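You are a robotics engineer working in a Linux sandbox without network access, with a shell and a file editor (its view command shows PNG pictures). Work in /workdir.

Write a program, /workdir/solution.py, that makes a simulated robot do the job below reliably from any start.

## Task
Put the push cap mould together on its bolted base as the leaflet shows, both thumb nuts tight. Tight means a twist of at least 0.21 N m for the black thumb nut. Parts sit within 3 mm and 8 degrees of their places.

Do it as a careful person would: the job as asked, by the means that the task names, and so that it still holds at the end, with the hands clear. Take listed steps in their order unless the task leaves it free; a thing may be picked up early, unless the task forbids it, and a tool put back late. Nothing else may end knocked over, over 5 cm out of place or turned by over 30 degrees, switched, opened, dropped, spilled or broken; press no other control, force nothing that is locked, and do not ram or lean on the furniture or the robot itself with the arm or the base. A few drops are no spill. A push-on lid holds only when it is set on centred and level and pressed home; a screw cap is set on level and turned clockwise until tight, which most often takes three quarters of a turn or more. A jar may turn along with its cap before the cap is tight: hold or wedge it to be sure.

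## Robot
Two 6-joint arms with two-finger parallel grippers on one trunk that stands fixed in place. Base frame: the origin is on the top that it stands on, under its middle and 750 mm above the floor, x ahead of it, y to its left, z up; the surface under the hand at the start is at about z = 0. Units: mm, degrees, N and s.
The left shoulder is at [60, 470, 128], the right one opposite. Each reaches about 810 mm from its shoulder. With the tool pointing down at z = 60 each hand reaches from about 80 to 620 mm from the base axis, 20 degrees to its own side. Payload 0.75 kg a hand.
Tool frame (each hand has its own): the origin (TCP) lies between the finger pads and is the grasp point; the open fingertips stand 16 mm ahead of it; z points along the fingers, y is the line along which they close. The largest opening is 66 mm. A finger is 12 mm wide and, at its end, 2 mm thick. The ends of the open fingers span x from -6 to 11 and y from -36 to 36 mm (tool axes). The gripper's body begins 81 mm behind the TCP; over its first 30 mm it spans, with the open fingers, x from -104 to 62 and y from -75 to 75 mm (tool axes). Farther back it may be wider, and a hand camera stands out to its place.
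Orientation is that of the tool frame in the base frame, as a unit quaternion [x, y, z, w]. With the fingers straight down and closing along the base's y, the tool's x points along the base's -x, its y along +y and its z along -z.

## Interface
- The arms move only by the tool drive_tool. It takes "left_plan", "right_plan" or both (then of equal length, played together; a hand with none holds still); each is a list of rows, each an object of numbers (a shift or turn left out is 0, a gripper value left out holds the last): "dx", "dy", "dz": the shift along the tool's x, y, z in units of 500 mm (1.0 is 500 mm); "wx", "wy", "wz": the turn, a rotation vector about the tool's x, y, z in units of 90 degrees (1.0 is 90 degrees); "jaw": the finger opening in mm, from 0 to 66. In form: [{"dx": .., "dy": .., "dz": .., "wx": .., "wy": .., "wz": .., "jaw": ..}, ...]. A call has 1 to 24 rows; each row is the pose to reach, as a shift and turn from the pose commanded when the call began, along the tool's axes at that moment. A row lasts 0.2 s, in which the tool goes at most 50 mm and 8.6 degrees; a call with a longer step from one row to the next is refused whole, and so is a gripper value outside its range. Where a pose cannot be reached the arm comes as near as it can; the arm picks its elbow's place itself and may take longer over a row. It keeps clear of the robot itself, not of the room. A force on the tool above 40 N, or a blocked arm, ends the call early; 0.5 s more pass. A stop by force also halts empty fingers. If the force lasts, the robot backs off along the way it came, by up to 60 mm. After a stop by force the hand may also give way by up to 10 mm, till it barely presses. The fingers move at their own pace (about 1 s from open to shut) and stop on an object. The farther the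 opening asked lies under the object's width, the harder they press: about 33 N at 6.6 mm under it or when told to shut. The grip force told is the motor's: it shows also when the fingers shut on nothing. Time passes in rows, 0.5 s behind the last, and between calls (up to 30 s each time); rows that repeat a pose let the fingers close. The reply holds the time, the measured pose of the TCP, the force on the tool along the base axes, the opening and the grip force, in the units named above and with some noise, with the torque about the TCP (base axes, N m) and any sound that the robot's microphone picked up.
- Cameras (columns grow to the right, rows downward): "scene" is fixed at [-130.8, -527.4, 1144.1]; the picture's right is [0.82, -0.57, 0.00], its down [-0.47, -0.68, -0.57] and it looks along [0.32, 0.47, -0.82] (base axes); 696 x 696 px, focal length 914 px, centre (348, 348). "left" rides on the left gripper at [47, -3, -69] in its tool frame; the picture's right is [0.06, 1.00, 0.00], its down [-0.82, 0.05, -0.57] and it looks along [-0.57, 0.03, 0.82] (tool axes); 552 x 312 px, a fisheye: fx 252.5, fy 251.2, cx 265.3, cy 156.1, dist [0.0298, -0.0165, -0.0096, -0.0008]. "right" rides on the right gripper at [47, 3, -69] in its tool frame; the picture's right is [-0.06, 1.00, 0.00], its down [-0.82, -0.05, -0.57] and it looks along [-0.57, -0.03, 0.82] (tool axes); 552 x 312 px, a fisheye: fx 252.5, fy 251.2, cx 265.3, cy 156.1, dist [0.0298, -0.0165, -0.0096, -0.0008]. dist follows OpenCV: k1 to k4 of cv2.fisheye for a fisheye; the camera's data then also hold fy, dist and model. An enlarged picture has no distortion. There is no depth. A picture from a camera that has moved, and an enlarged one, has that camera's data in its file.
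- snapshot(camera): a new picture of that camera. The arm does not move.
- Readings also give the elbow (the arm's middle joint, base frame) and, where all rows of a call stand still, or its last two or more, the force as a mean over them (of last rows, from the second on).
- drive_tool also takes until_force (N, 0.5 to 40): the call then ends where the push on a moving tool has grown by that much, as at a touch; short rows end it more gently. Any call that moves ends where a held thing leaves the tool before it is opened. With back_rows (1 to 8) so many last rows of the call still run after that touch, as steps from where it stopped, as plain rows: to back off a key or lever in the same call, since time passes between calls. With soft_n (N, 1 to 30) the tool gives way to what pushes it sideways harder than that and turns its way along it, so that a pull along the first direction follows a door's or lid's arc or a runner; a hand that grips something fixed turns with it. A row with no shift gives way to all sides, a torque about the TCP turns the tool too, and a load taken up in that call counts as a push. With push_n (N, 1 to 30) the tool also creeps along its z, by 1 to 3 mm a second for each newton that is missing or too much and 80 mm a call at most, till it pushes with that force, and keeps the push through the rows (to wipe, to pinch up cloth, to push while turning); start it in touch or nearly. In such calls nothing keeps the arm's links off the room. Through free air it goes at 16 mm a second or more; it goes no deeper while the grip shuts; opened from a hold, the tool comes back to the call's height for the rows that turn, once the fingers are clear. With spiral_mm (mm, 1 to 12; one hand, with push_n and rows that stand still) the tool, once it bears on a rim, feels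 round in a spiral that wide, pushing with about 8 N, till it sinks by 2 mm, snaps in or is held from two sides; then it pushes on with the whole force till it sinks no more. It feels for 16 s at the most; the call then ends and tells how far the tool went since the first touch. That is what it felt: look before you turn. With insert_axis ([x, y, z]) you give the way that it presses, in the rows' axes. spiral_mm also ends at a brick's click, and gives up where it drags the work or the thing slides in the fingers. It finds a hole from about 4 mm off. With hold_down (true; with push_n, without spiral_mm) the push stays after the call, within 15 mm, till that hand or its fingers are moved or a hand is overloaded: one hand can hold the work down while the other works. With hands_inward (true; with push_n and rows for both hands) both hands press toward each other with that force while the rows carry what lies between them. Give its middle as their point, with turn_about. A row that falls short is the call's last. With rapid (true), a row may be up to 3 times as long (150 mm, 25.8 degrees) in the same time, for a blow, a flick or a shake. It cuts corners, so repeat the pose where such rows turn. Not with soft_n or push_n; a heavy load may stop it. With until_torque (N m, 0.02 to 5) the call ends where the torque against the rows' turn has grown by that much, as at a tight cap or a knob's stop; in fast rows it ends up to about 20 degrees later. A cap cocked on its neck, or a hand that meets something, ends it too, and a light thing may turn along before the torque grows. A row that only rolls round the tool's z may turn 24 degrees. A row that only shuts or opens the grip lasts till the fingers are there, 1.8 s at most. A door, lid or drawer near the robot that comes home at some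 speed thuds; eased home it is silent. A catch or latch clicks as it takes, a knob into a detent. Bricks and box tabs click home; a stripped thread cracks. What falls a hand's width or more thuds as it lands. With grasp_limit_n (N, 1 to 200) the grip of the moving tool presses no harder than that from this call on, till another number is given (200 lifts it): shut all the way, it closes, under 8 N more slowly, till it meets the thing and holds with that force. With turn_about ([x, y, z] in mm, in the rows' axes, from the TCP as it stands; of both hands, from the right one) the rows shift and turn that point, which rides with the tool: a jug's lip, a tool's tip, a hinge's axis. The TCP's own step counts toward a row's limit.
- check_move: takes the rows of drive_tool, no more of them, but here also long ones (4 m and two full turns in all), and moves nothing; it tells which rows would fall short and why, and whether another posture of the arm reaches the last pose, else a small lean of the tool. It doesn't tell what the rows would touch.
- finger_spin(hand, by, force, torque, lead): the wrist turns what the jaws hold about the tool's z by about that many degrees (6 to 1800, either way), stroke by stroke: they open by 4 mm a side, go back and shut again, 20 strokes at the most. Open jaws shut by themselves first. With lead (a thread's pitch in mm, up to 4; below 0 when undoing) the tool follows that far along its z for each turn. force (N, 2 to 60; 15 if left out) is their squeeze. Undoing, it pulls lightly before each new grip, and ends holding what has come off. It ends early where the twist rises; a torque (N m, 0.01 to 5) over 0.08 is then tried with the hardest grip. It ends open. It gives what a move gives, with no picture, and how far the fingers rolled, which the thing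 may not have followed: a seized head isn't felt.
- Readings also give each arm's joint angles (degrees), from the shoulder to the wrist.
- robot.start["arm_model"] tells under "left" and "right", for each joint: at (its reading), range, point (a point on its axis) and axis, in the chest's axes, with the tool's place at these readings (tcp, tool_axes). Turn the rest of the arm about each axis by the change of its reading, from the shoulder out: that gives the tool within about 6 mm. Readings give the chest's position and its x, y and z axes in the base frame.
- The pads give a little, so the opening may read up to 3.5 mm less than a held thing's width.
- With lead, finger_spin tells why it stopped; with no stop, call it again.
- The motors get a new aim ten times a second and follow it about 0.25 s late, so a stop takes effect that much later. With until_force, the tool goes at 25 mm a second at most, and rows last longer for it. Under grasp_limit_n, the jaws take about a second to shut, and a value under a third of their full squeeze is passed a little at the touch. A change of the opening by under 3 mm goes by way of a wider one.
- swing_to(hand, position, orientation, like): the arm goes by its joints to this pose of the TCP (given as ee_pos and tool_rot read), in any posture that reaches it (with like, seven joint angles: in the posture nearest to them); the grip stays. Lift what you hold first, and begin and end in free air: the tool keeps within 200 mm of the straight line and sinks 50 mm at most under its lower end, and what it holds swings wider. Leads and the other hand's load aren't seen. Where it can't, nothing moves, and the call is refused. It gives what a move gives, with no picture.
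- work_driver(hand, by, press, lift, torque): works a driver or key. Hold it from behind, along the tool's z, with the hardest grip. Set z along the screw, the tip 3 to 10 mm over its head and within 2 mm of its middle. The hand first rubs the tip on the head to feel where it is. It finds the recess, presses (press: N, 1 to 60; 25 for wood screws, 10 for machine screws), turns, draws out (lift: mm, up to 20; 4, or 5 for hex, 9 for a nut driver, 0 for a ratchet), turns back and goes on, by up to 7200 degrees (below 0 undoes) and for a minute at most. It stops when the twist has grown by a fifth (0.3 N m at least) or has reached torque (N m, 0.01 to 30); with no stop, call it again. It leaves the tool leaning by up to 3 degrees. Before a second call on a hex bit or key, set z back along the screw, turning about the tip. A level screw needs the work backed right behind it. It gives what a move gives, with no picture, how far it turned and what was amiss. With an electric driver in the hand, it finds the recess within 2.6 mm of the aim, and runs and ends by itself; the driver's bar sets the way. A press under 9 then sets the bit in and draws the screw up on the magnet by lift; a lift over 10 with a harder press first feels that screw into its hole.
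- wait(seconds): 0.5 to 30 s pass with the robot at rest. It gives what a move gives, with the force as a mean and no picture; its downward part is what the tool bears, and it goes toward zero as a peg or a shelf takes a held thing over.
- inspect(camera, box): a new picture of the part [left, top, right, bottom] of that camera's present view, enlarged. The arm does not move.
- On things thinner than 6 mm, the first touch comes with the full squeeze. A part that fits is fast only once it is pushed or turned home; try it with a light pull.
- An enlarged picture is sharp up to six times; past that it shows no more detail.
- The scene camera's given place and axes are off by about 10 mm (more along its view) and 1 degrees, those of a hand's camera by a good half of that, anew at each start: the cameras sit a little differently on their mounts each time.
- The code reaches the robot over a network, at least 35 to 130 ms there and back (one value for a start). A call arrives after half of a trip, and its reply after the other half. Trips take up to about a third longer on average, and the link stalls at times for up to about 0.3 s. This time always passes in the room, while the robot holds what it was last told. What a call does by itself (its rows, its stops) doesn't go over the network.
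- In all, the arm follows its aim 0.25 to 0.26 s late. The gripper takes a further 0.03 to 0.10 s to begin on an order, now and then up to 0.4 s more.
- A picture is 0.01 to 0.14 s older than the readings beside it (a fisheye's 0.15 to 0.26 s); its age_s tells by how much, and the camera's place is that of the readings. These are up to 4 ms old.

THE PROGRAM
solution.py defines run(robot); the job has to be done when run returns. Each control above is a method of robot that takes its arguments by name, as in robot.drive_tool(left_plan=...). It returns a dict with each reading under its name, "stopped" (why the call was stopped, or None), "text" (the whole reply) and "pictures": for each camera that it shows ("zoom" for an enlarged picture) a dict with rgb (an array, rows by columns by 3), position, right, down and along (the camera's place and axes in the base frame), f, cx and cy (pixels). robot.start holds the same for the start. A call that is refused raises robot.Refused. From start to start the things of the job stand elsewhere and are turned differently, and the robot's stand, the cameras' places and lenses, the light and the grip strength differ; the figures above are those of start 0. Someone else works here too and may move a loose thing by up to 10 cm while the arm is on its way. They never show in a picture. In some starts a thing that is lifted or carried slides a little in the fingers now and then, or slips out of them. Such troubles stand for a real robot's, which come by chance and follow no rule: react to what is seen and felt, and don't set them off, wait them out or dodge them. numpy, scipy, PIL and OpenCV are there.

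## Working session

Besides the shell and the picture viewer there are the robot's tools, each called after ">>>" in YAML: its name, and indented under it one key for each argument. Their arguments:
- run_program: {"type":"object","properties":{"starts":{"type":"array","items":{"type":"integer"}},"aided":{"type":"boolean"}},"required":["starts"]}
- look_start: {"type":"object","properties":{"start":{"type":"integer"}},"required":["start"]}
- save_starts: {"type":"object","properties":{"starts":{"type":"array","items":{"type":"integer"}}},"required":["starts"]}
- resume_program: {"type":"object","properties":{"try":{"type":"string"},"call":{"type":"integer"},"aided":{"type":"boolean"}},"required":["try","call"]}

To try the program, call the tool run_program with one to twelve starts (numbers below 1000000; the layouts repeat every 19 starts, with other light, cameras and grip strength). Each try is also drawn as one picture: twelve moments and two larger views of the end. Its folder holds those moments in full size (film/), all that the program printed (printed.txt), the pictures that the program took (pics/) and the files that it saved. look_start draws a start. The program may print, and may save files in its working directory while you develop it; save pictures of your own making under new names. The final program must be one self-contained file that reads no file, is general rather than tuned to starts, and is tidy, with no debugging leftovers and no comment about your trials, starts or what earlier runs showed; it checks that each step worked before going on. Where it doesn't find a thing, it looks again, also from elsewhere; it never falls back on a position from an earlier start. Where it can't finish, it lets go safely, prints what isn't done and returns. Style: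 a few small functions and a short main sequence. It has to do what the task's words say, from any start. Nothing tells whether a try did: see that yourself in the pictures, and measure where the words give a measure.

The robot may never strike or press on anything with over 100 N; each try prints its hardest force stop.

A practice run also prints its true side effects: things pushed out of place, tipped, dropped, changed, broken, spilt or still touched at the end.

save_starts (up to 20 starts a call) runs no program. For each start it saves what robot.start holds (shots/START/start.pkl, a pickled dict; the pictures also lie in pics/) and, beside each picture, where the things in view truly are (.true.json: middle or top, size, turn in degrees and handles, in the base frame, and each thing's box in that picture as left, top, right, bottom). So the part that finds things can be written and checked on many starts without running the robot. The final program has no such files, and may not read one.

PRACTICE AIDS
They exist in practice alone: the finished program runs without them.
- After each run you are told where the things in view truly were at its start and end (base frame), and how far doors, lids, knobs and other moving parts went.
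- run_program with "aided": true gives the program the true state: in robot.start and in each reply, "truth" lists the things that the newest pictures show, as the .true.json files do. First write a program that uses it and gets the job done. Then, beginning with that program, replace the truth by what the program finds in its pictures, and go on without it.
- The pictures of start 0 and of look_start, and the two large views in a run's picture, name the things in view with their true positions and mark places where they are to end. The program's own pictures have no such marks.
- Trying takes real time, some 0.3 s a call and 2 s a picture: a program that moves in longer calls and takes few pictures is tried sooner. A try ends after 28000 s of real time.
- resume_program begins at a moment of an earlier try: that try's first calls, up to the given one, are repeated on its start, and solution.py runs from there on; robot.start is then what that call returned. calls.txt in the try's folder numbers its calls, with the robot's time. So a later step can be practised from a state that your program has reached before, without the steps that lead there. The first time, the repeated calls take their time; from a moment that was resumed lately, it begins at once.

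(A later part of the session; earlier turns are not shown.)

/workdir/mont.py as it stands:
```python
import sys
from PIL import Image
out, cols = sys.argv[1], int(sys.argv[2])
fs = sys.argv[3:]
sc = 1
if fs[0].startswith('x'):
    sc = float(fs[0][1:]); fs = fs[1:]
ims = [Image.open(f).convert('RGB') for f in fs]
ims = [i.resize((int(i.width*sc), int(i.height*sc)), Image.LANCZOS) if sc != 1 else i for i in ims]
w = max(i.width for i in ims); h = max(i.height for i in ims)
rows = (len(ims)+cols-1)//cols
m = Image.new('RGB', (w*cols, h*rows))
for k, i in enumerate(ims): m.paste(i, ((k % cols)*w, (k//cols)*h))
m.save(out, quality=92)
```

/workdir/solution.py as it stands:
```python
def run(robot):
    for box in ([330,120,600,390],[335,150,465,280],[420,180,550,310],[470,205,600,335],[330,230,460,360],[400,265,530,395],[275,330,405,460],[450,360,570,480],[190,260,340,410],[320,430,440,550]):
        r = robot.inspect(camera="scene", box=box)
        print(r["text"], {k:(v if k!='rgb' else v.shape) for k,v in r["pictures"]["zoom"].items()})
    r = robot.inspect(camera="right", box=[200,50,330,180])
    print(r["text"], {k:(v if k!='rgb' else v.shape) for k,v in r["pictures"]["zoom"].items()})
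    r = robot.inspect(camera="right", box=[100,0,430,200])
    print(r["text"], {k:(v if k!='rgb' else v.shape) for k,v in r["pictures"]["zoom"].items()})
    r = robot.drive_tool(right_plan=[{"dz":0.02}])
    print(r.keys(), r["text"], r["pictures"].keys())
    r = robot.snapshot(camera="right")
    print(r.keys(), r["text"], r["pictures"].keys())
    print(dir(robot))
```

View /workdir/v/a.jpg

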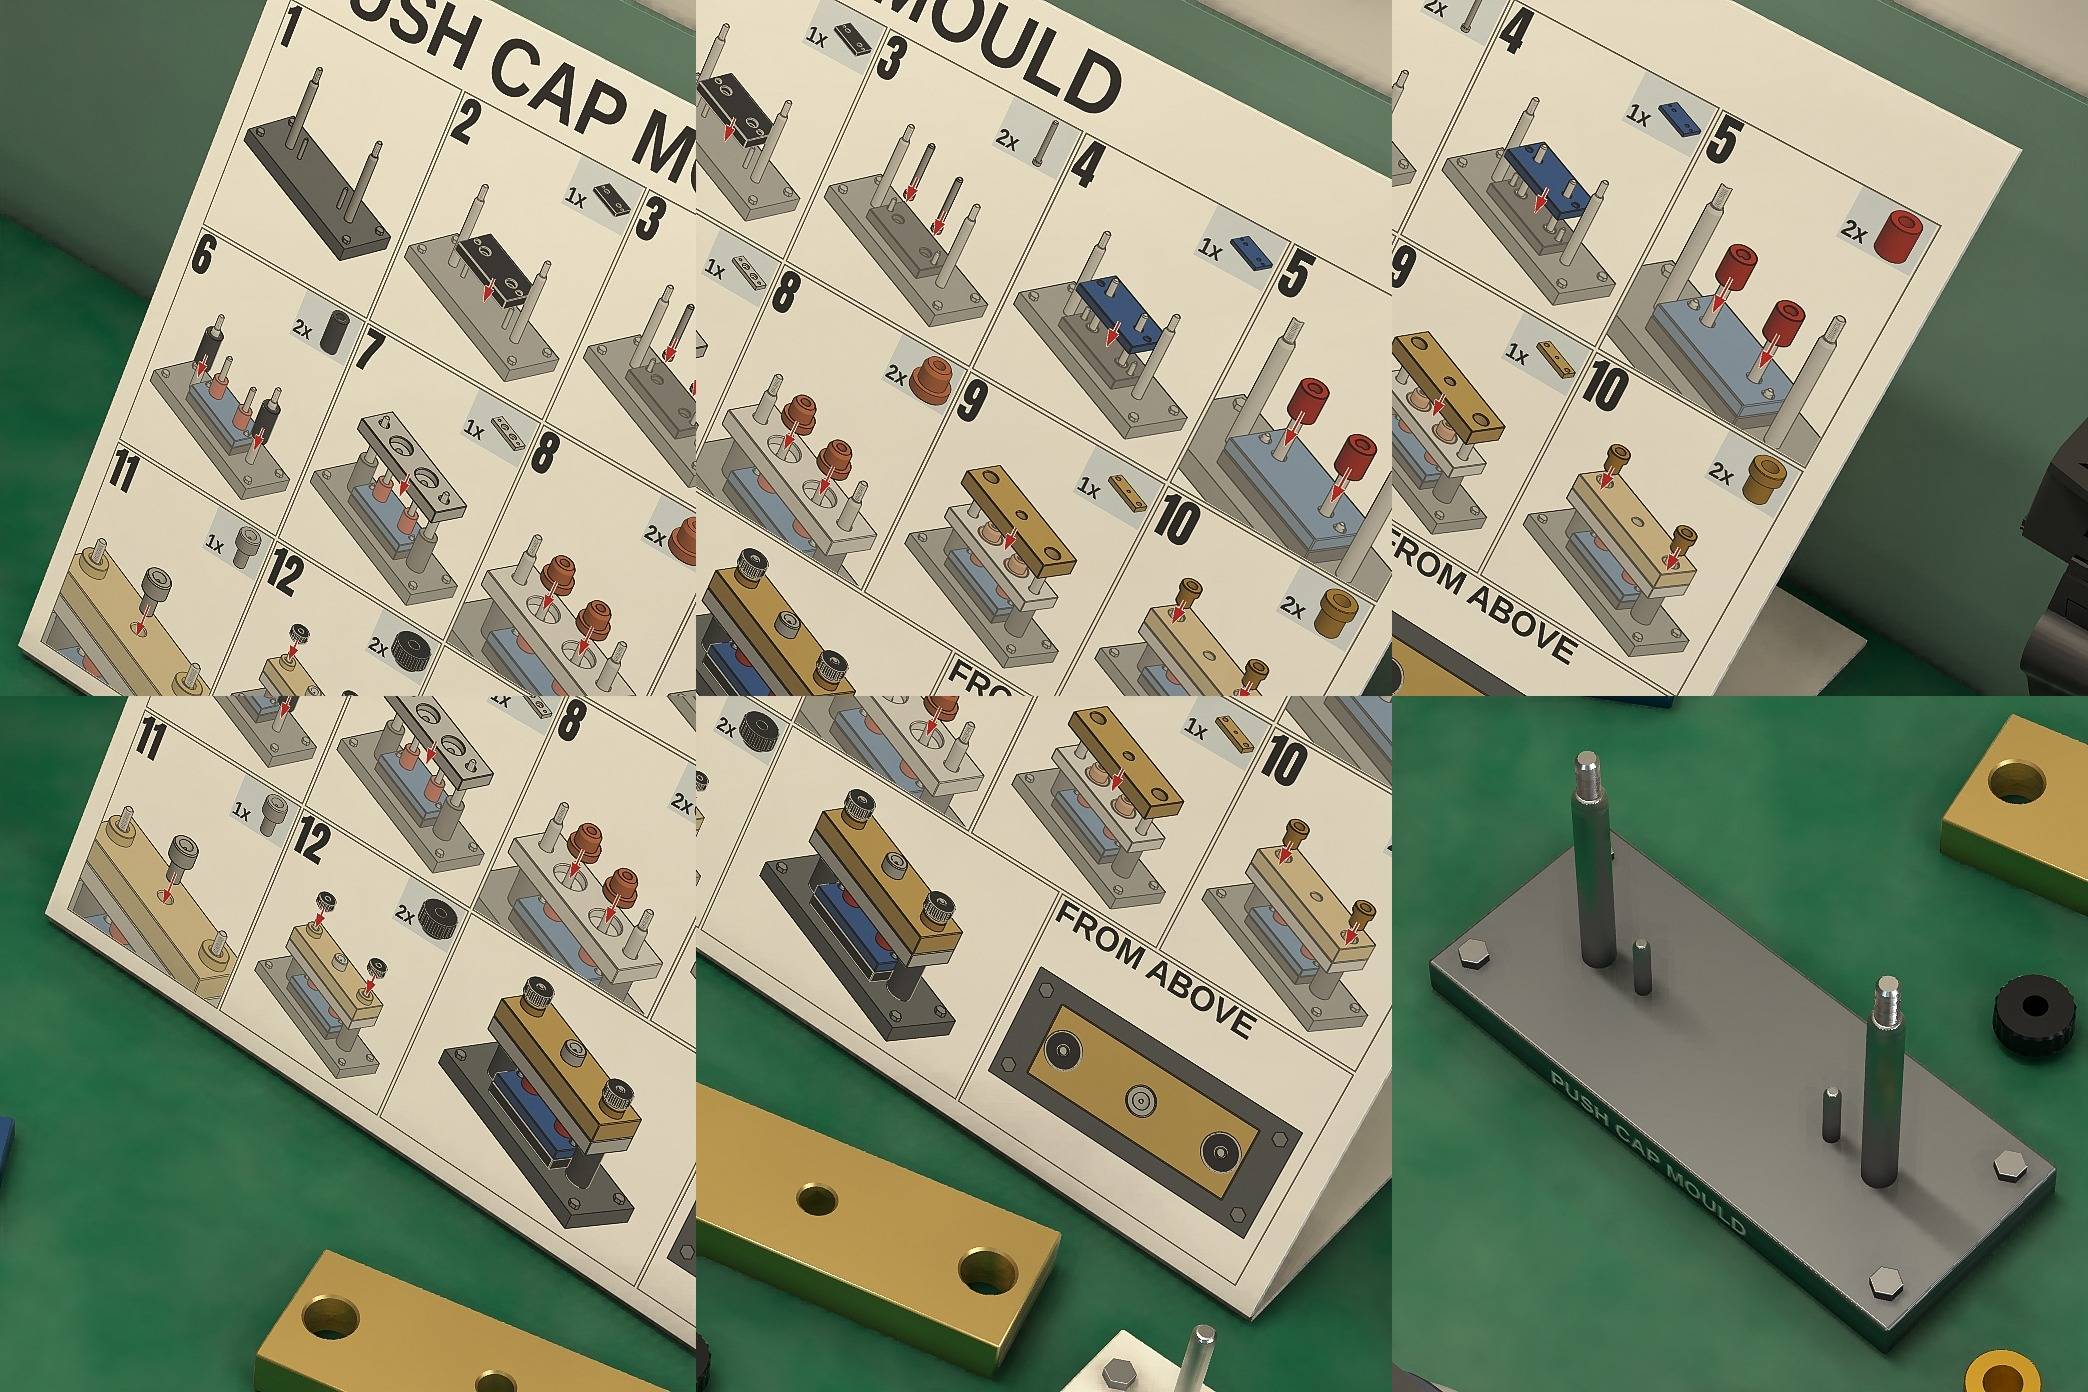

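```bash
cd /workdir && P=runs/002_start4/pics; python3 mont.py v/a.jpg 3 $P/0{08,09,10,11,12}_zoom.png $P/014_right.png; cat $P/011_zoom.json; echo; cat $P/012_zoom.json; echo; cat $P/014_right.json
```

```text
{"position": [346.0, -307.0, 333.2], "right": [0.0547, 0.9984, -0.0103], "down": [0.8268, -0.0394, 0.5611], "along": [0.5598, -0.0393, -0.8277], "f": 990.2, "cx": 277.1, "cy": 454.2, "age_s": 0.174}
{"position": [346.0, -307.0, 333.2], "right": [0.0547, 0.9984, -0.0103], "down": [0.8268, -0.0394, 0.5611], "along": [0.5598, -0.0393, -0.8277], "f": 305.7, "cx": 276.6, "cy": 375.9, "age_s": 0.191}
{"position": [347.2, -306.6, 323.4], "right": [0.0547, 0.9984, -0.0109], "down": [0.8273, -0.0392, 0.5603], "along": [0.559, -0.0397, -0.8282], "f": 252.5, "cx": 265.3, "cy": 156.1, "fy": 251.2, "dist": [0.0298, -0.0165, -0.0096, -0.0008], "model": "fisheye", "age_s": 0.19}
```

View /workdir/v/a.jpg

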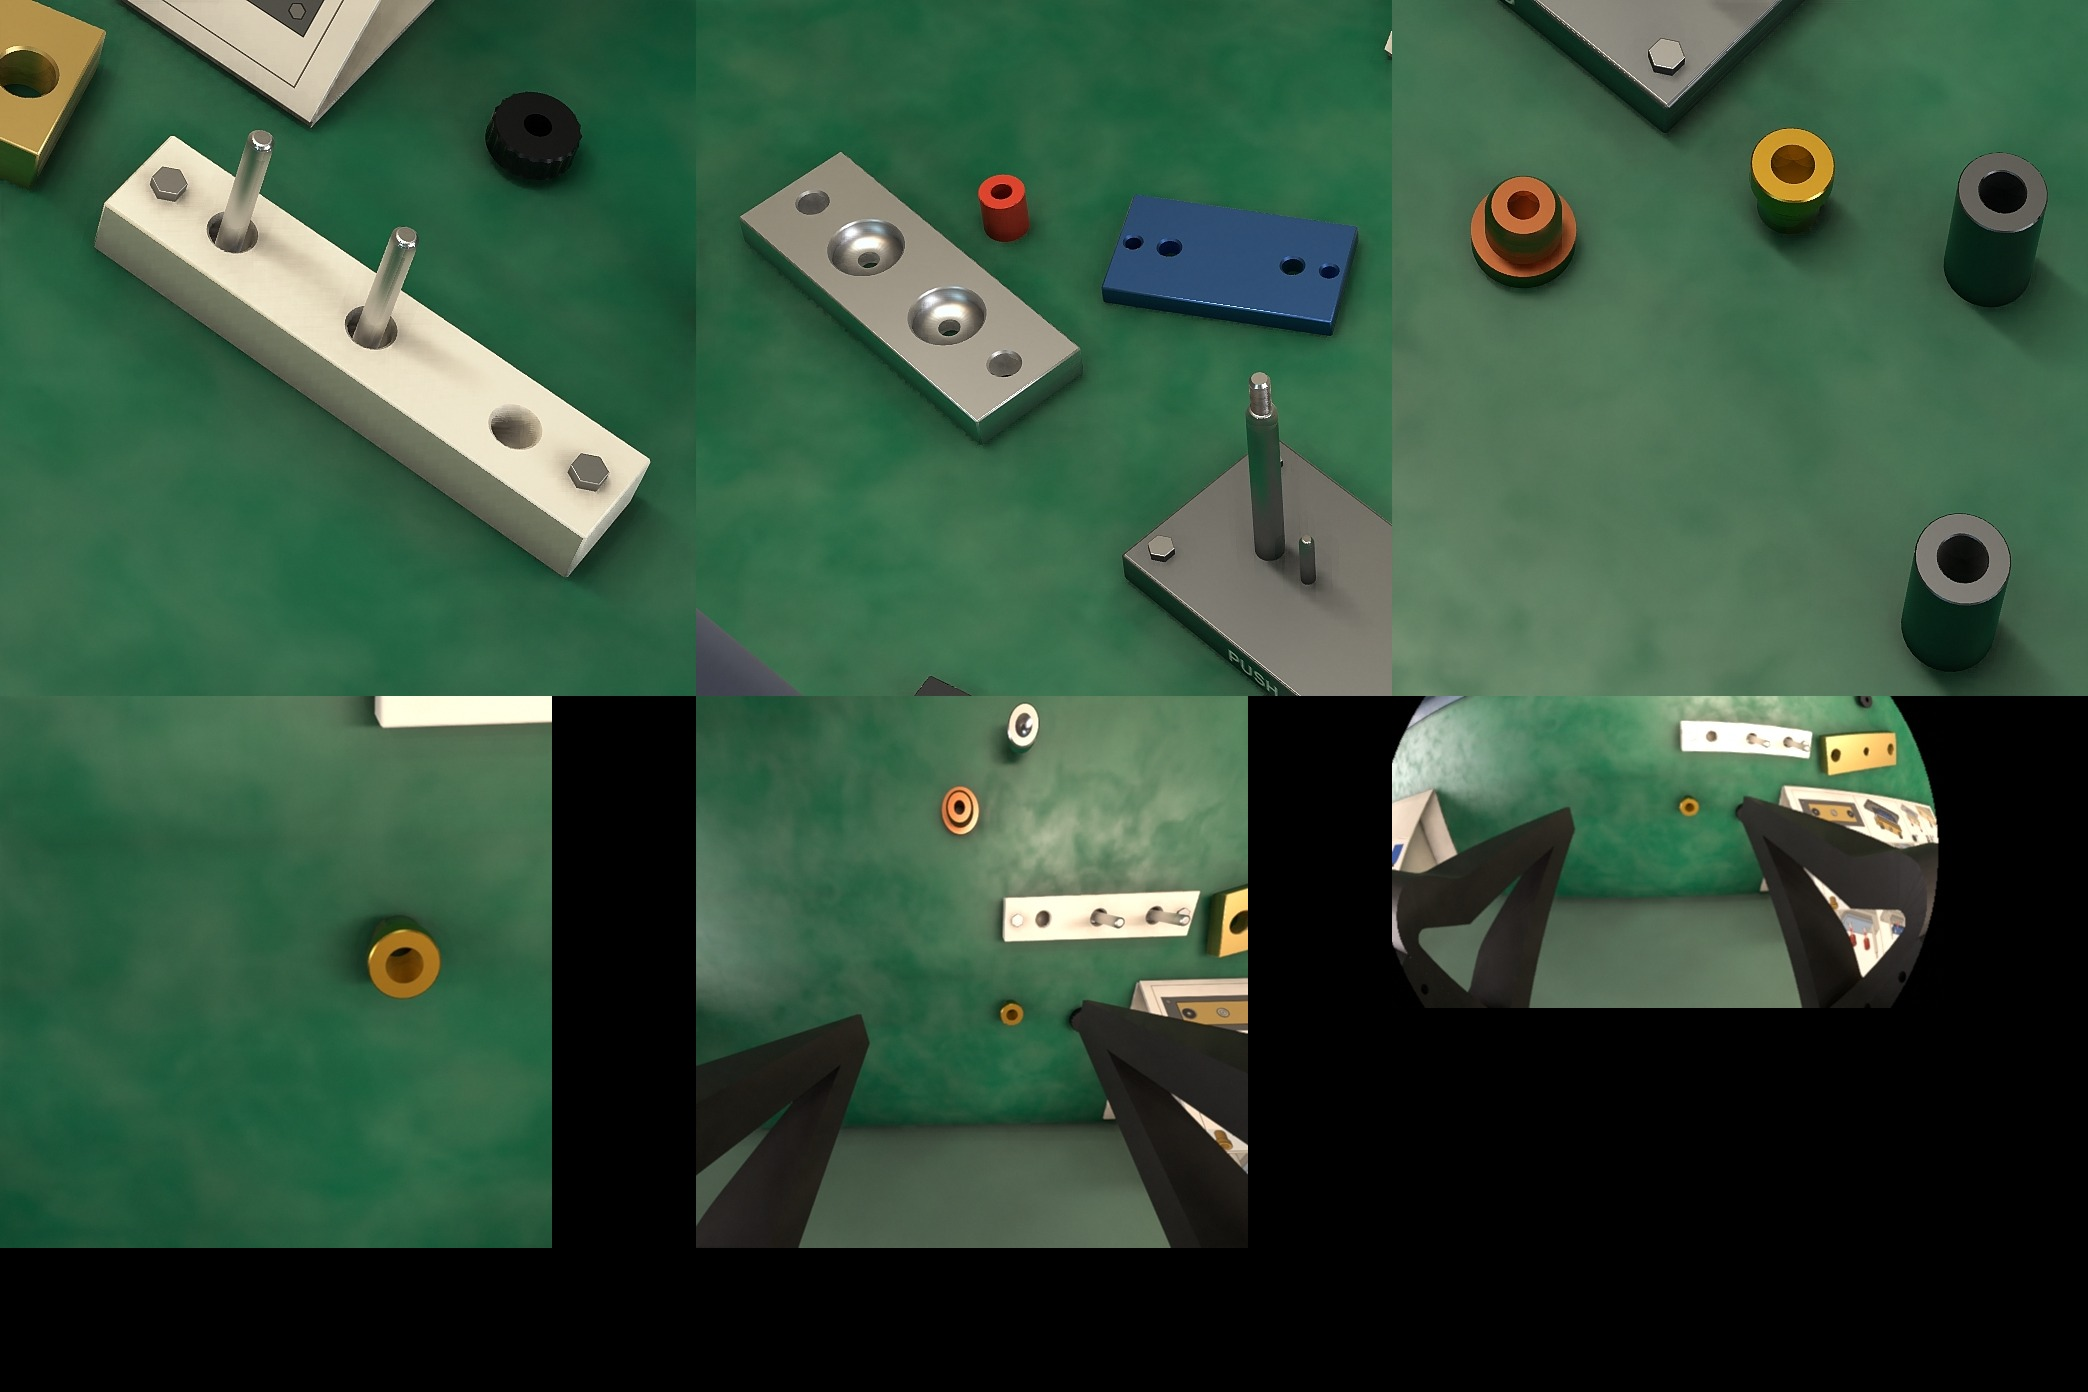

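>>> look_start:
  start: 4

```text
time_s: 0.0
left_ee_pos: [395.6, 471.7, 257.1]
left_tool_rot: [0.0, 1.0, -0.001, -0.01]
left_contact_force: [-0.6, 0.2, -0.1]
left_torque: [0.03, -0.01, 0.0]
left_opening: 65.9
left_grip_force: 0.0
left_joint angles: [-0.3, -3.5, 0.0, 88.6, 0.1, 96.2, -0.4]
left_elbow: [99.7, 471.8, 430.2]
right_ee_pos: [391.3, -309.9, 264.0]
right_tool_rot: [-0.002, 1.0, -0.004, -0.009]
right_contact_force: [-0.6, 0.8, -0.5]
right_torque: [0.01, -0.01, 0.01]
right_opening: 66.0
right_grip_force: 0.0
right_joint angles: [25.8, 2.9, 0.0, 79.6, 0.0, 98.6, 25.5]
right_elbow: [126.0, -439.9, 424.6]
chest position: [-0.1, -0.0, 128.0]
chest axes: [[1.0, 0.0, 0.0], [0.0, 1.0, 0.0], [0.0, 0.0, 1.0]]
pictures: runs/003_start4/pics/000_scene.png, runs/003_start4/pics/000_right.png, runs/003_start4/pics/000_left.png
```

```bash
cd /workdir && python3 mont.py v/a.jpg 5 x0.6 $(for i in 6 7 8 9 10 11 12 13 14 15 16 17 18; do echo shots/$i/pics/000_scene.png; done); python3 -c "
import pickle,numpy as np
for s in range(19):
    d=pickle.load(open(f'shots/{s}/start.pkl','rb'))
    p=d['pictures']
    print(s,p['scene']['position'],p['scene']['f'],d['left_ee_pos'],d['right_ee_pos'],d['arm_model']['left']['point'][1],d['arm_model']['right']['point'][1],d['chest position'],p['left']['f'],p['left']['cx'],p['left']['cy'])
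"
```

```text
0 [-130.8 -527.4 1144.1] 914.1 [293.2, 199.1, 312.4] [334.2, -111.9, 262.2] [60.0, 470.0, 0.0] [60.0, -470.0, 0.0] [0.0, -0.1, 128.2] 252.5 265.3 156.1
1 [-417.3 1223.  1159.5] 956.1 [285.7, 37.4, 261.6] [294.6, -195.2, 297.8] [60.0, 470.0, 0.0] [60.0, -470.0, 0.0] [-0.0, -0.2, 127.9] 252.5 265.3 156.1
2 [ 77.3 926.7 670. ] 810.8 [279.4, 74.2, 287.5] [318.4, -151.8, 263.2] [60.0, 470.0, 0.0] [60.0, -470.0, 0.0] [0.2, -0.0, 127.9] 252.5 265.3 156.1
3 [-159.3 -594.2 1251.2] 932.1 [258.2, 131.3, 306.0] [335.4, -107.2, 262.2] [60.0, 470.0, 0.0] [60.0, -470.0, 0.0] [-0.1, -0.0, 127.8] 252.5 265.3 156.1
4 [-256.4 -382.9  957.5] 635.2 [395.6, 471.7, 257.1] [391.3, -309.9, 264.0] [60.0, 470.0, 0.0] [60.0, -470.0, 0.0] [-0.1, -0.0, 128.0] 252.5 265.3 156.1
5 [-177.4  511.2  963.1] 820.3 [323.7, 141.0, 263.0] [317.8, -153.8, 263.1] [60.0, 470.0, 0.0] [60.0, -470.0, 0.0] [0.1, -0.0, 128.1] 252.5 265.3 156.1
6 [-156.9 -423.2  926.7] 599.5 [279.2, 74.8, 295.3] [373.0, -288.9, 263.7] [60.0, 470.0, 0.0] [60.0, -470.0, 0.0] [-0.1, -0.1, 128.0] 252.5 265.3 156.1
7 [ -74.8   40.3 1451.8] 956.1 [329.0, 129.9, 262.3] [316.2, -156.8, 263.1] [60.0, 470.0, 0.0] [60.0, -470.0, 0.0] [-0.0, 0.2, 128.0] 252.5 265.3 156.1
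8 [-421.1  759.6  909.3] 956.1 [287.4, 30.0, 262.1] [305.9, -175.6, 263.7] [60.0, 470.0, 0.0] [60.0, -470.0, 0.0] [0.0, -0.1, 127.9] 252.5 265.3 156.1
9 [-228.7 -454.8  973.8] 684.7 [396.5, 468.6, 291.9] [320.2, -407.5, 297.8] [60.0, 470.0, 0.0] [60.0, -470.0, 0.0] [-0.1, -0.1, 128.0] 252.5 265.3 156.1
10 [-196.7 -705.2 1049.1] 956.1 [332.2, 119.8, 262.7] [324.5, -138.1, 262.9] [60.0, 470.0, 0.0] [60.0, -470.0, 0.0] [-0.2, -0.0, 127.9] 252.5 265.3 156.1
11 [ -20.1 -467.   864.1] 590.2 [312.8, 164.9, 263.2] [333.8, -112.7, 262.6] [60.0, 470.0, 0.0] [60.0, -470.0, 0.0] [0.1, -0.1, 128.0] 252.5 265.3 156.1
12 [ -82.8   95.4 1156.8] 768.0 [284.3, 49.4, 262.1] [293.3, -198.0, 288.1] [60.0, 470.0, 0.0] [60.0, -470.0, 0.0] [0.0, -0.2, 128.0] 252.5 265.3 156.1
13 [120.6 926.2 674.5] 761.9 [326.3, 262.1, 264.3] [281.9, -55.4, 262.0] [60.0, 470.0, 0.0] [60.0, -470.0, 0.0] [0.1, 0.0, 127.8] 252.5 265.3 156.1
14 [-325.3  678.1 1245.6] 956.1 [339.5, 97.5, 261.9] [339.7, -243.0, 264.1] [60.0, 470.0, 0.0] [60.0, -470.0, 0.0] [-0.1, -0.0, 128.0] 252.5 265.3 156.1
15 [-244.1 -506.1 1223.5] 956.1 [271.5, 100.2, 303.4] [292.3, -199.1, 263.6] [60.0, 470.0, 0.0] [60.0, -470.0, 0.0] [0.1, -0.0, 127.8] 252.5 265.3 156.1
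16 [-320.  -793.3 1116.1] 938.7 [284.3, 47.3, 261.7] [302.4, -182.6, 263.6] [60.0, 470.0, 0.0] [60.0, -470.0, 0.0] [0.2, -0.0, 128.0] 252.5 265.3 156.1
17 [ -29.4  285.2 1067.7] 771.8 [334.7, 112.9, 262.1] [313.3, -161.9, 263.6] [60.0, 470.0, 0.0] [60.0, -470.0, 0.0] [-0.0, 0.1, 127.9] 252.5 265.3 156.1
18 [-20.7 961.  463.4] 776.8 [300.2, 468.9, 324.1] [298.4, -293.7, 331.9] [60.0, 470.0, 0.0] [60.0, -470.0, 0.0] [-0.1, -0.1, 127.9] 252.5 265.3 156.1
```

View /workdir/v/a.jpg

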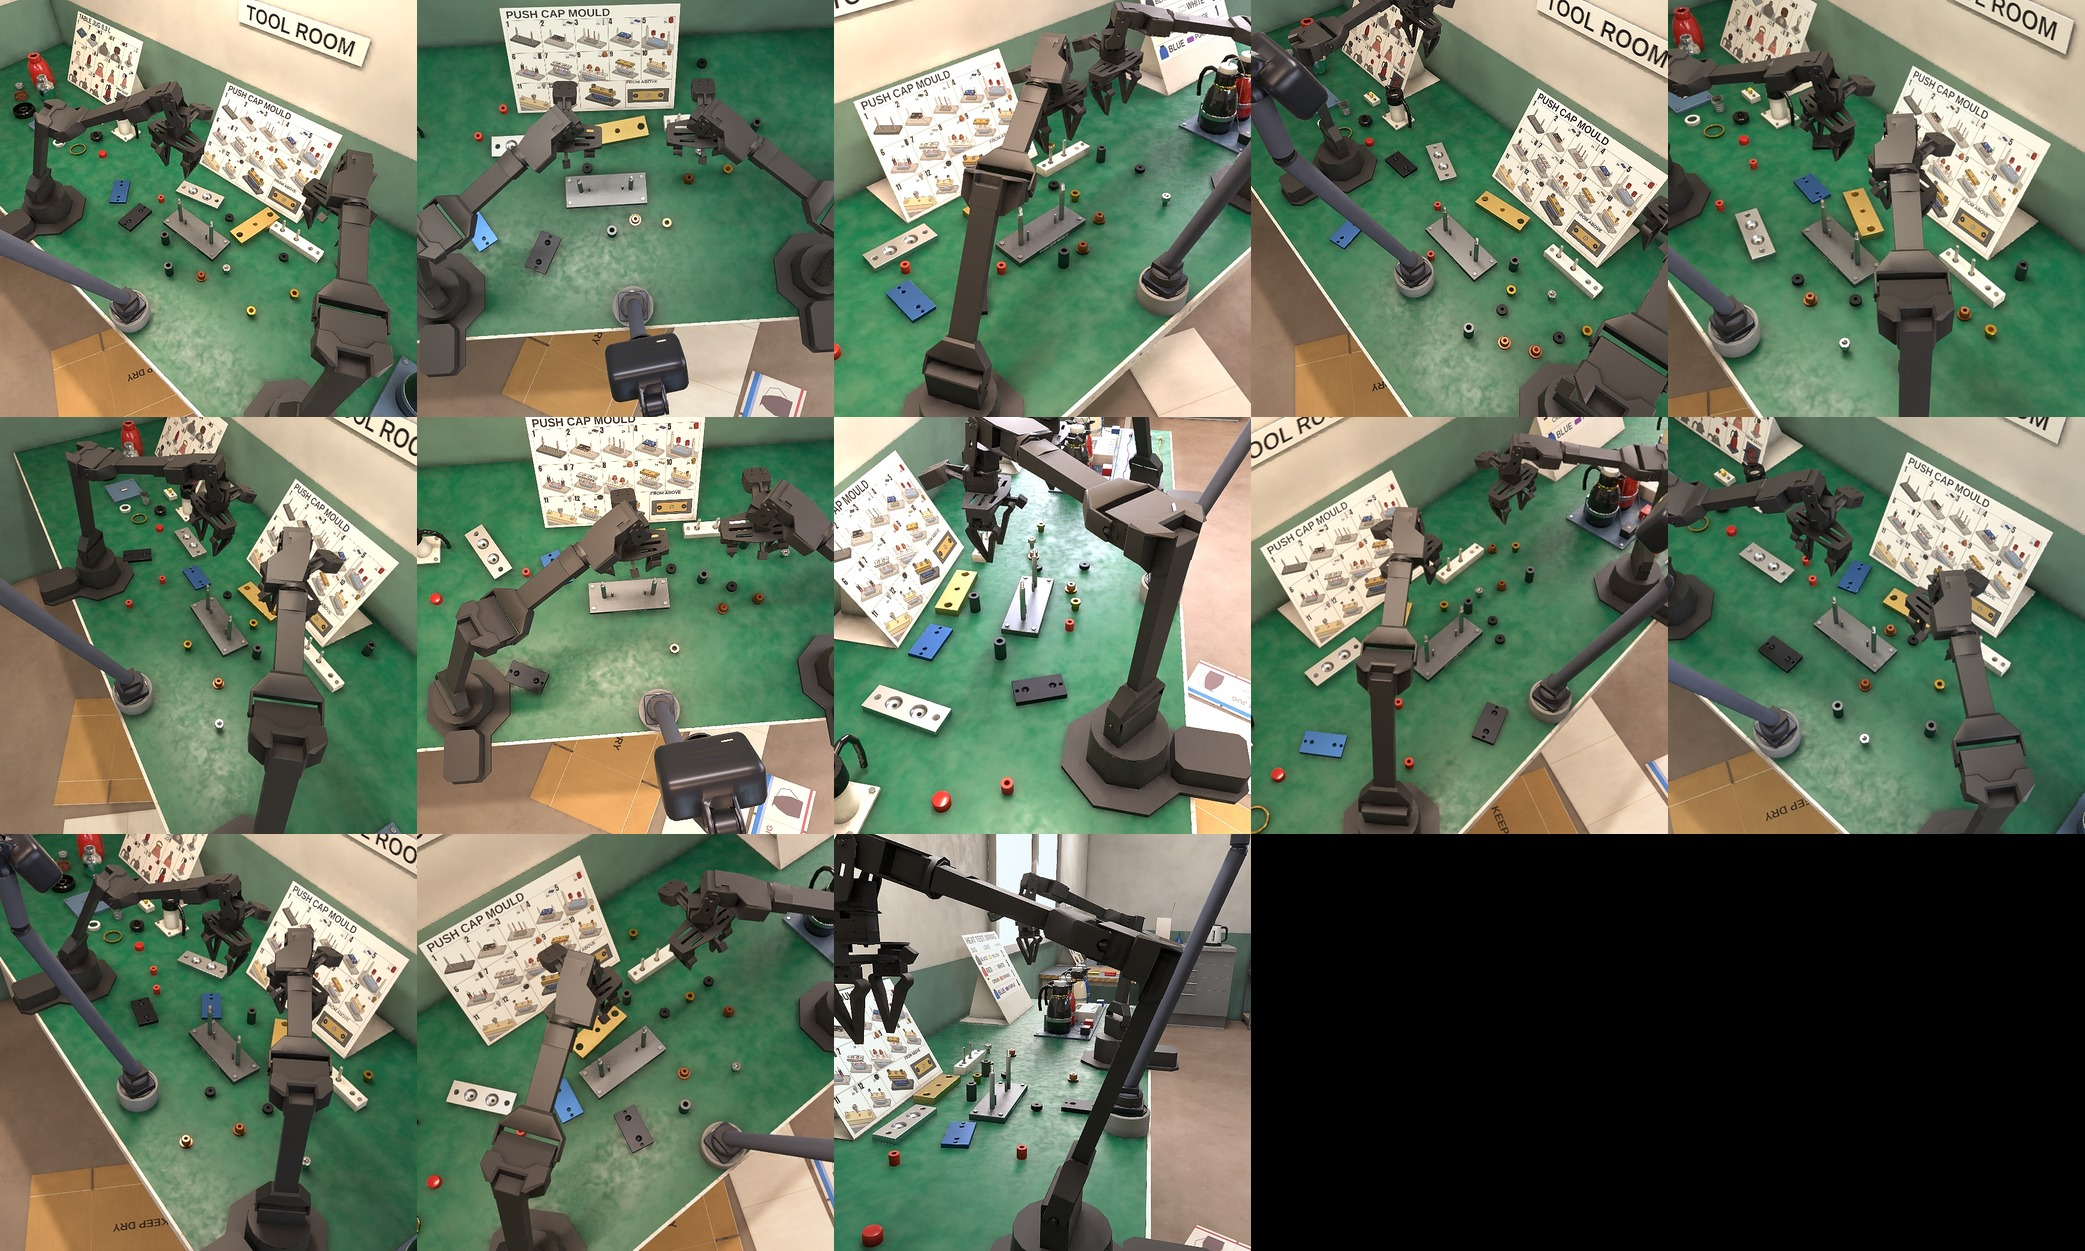

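View /workdir/runs/003_start4/pics/000_scene.png

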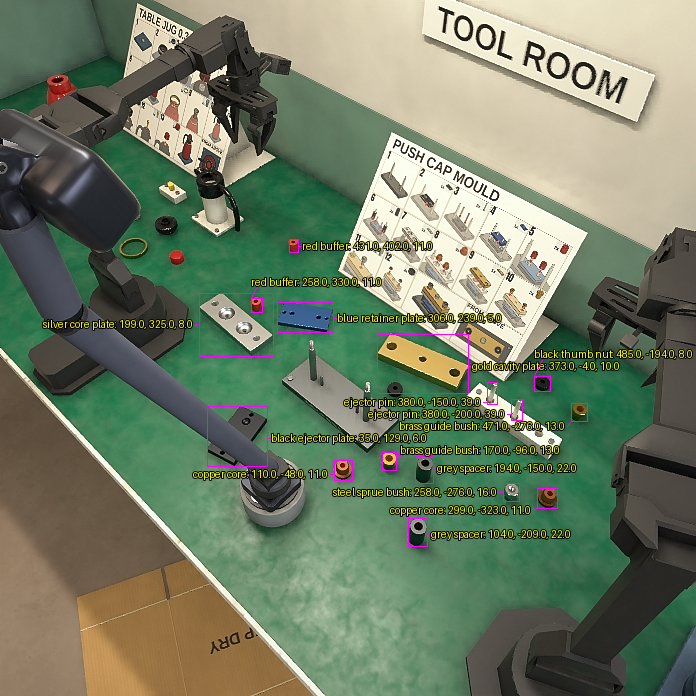

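```bash
cd /workdir && cat > devlib.py <<'EOF'
import pickle, json, numpy as np, cv2
from scipy.spatial.transform import Rotation as Rot
np.set_printoptions(precision=2, suppress=True, linewidth=200)
def down(yaw=0, pitch=0, roll=0):
    return Rot.from_euler('z', yaw, degrees=True).as_matrix() @ np.diag([-1.,1,-1]) @ Rot.from_euler('yx',[pitch,roll],degrees=True).as_matrix()
class Dev:
    def __init__(s, robot):
        s.robot=robot; s.r=robot.start; s.log=[]; s.Rc={'left':down(),'right':down()}
        s.truth=robot.start.get('truth'); s.n=0
    def pose(s,h):
        return np.array(s.r[h+'_ee_pos']), Rot.from_quat(s.r[h+'_tool_rot']).as_matrix()
    def step(s,h,d=(0,0,0),w=(0,0,0),jaw=None,v=40,hold=0,**kw):
        Rc=s.Rc[h]; d=Rc.T@np.array(d,float); w=Rc.T@np.array(w,float)
        n=int(max(1,np.ceil(np.linalg.norm(d)/v),np.ceil(np.linalg.norm(w)/8.4)))
        rows=[]
        for i in list(range(1,n+1))+[n]*hold:
            row=dict(zip(('dx','dy','dz','wx','wy','wz'),map(float,np.r_[d/500,w/90]*i/n)))
            if jaw is not None: row['jaw']=jaw
            rows.append(row)
        s.r=s.robot.drive_tool(**{h+'_plan':rows},**kw); s.n+=1
        s.Rc[h]=Rc@Rot.from_rotvec(w,degrees=True).as_matrix()
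        if s.r['stopped']: print('STOP',s.r['stopped'])
        return s.r
    def go(s,h,p,R,it=1,**kw):
        for _ in range(it):
            p0,R0=s.pose(h)
            s.step(h,np.array(p)-p0,Rot.from_matrix(R@R0.T).as_rotvec(degrees=True),**kw)
    def pic(s,cam,box=None,tag=''):
        r=s.robot.inspect(camera=cam,box=[int(b) for b in box]) if box is not None else s.robot.snapshot(camera=cam); s.n+=1
        p=dict(r['pictures']['zoom' if box is not None else cam])
        e={k:v for k,v in s.r.items() if k not in('pictures',)}
        q=dict(p); q['rgb']=cv2.imencode('.jpg',p['rgb'],[cv2.IMWRITE_JPEG_QUALITY,97,cv2.IMWRITE_JPEG_SAMPLING_FACTOR,cv2.IMWRITE_JPEG_SAMPLING_FACTOR_444])[1]
        s.log.append(dict(cam=cam,tag=tag,pic=q,read=e,truth=r.get('truth'),n=s.n))
        return p
    def save(s):
        pickle.dump(dict(log=s.log,start={k:v for k,v in s.robot.start.items() if k!='pictures'}),open('log.pkl','wb'))
def proj(c,P):
    d=np.asarray(P,float)-c['position']; z=d@c['along']
    return np.stack([c['cx']+c['f']*(d@c['right'])/z,c['cy']+c['f']*(d@c['down'])/z],-1)
EOF
cat > e1.py <<'EOF'
def run(robot):
    D=Dev(robot)
    T=robot.start['truth']
    print(T)
    T=T['things'] if isinstance(T,dict) else T
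    rack=[t for t in T if t['name']=='ejector pin'][0]['centre']
    base=np.array([rack[0]-180,rack[1]+200,0])
    D.go('left',[250,600,400],down()); D.go('right',[300,-480,400],down())
    c=robot.start['pictures']['scene']
    D.pic('scene')
    def z(P,tag):
        u=np.clip(proj(c,P),58,696-58); D.pic('scene',[u[0]-58,u[1]-58,u[0]+58,u[1]+58],tag)
    for dy in (-70,70):
        for zz in (15,90): z(base+[0,dy,zz],'base')
    seen=set()
    for t in T:
        if t['name'] in seen: continue
        seen.add(t['name']); z(t['centre'],t['name'])
    h='right'
    D.go(h,base+[0,-62,200],down(),it=2)
    for ax in range(3):
        for sg in [1]*8+[-1]*16+[1]*8:
            d=np.zeros(3); d[ax]=sg*0.7
            r=D.step(h,d); p,R=D.pose(h)
            print(ax,sg,p,Rot.from_matrix(R@down().T).as_rotvec(degrees=True),r[h+'_contact_force'],r[h+'_joint angles'])
    D.save()
EOF
cat devlib.py e1.py > solution.py
```

```text
(no output)
```

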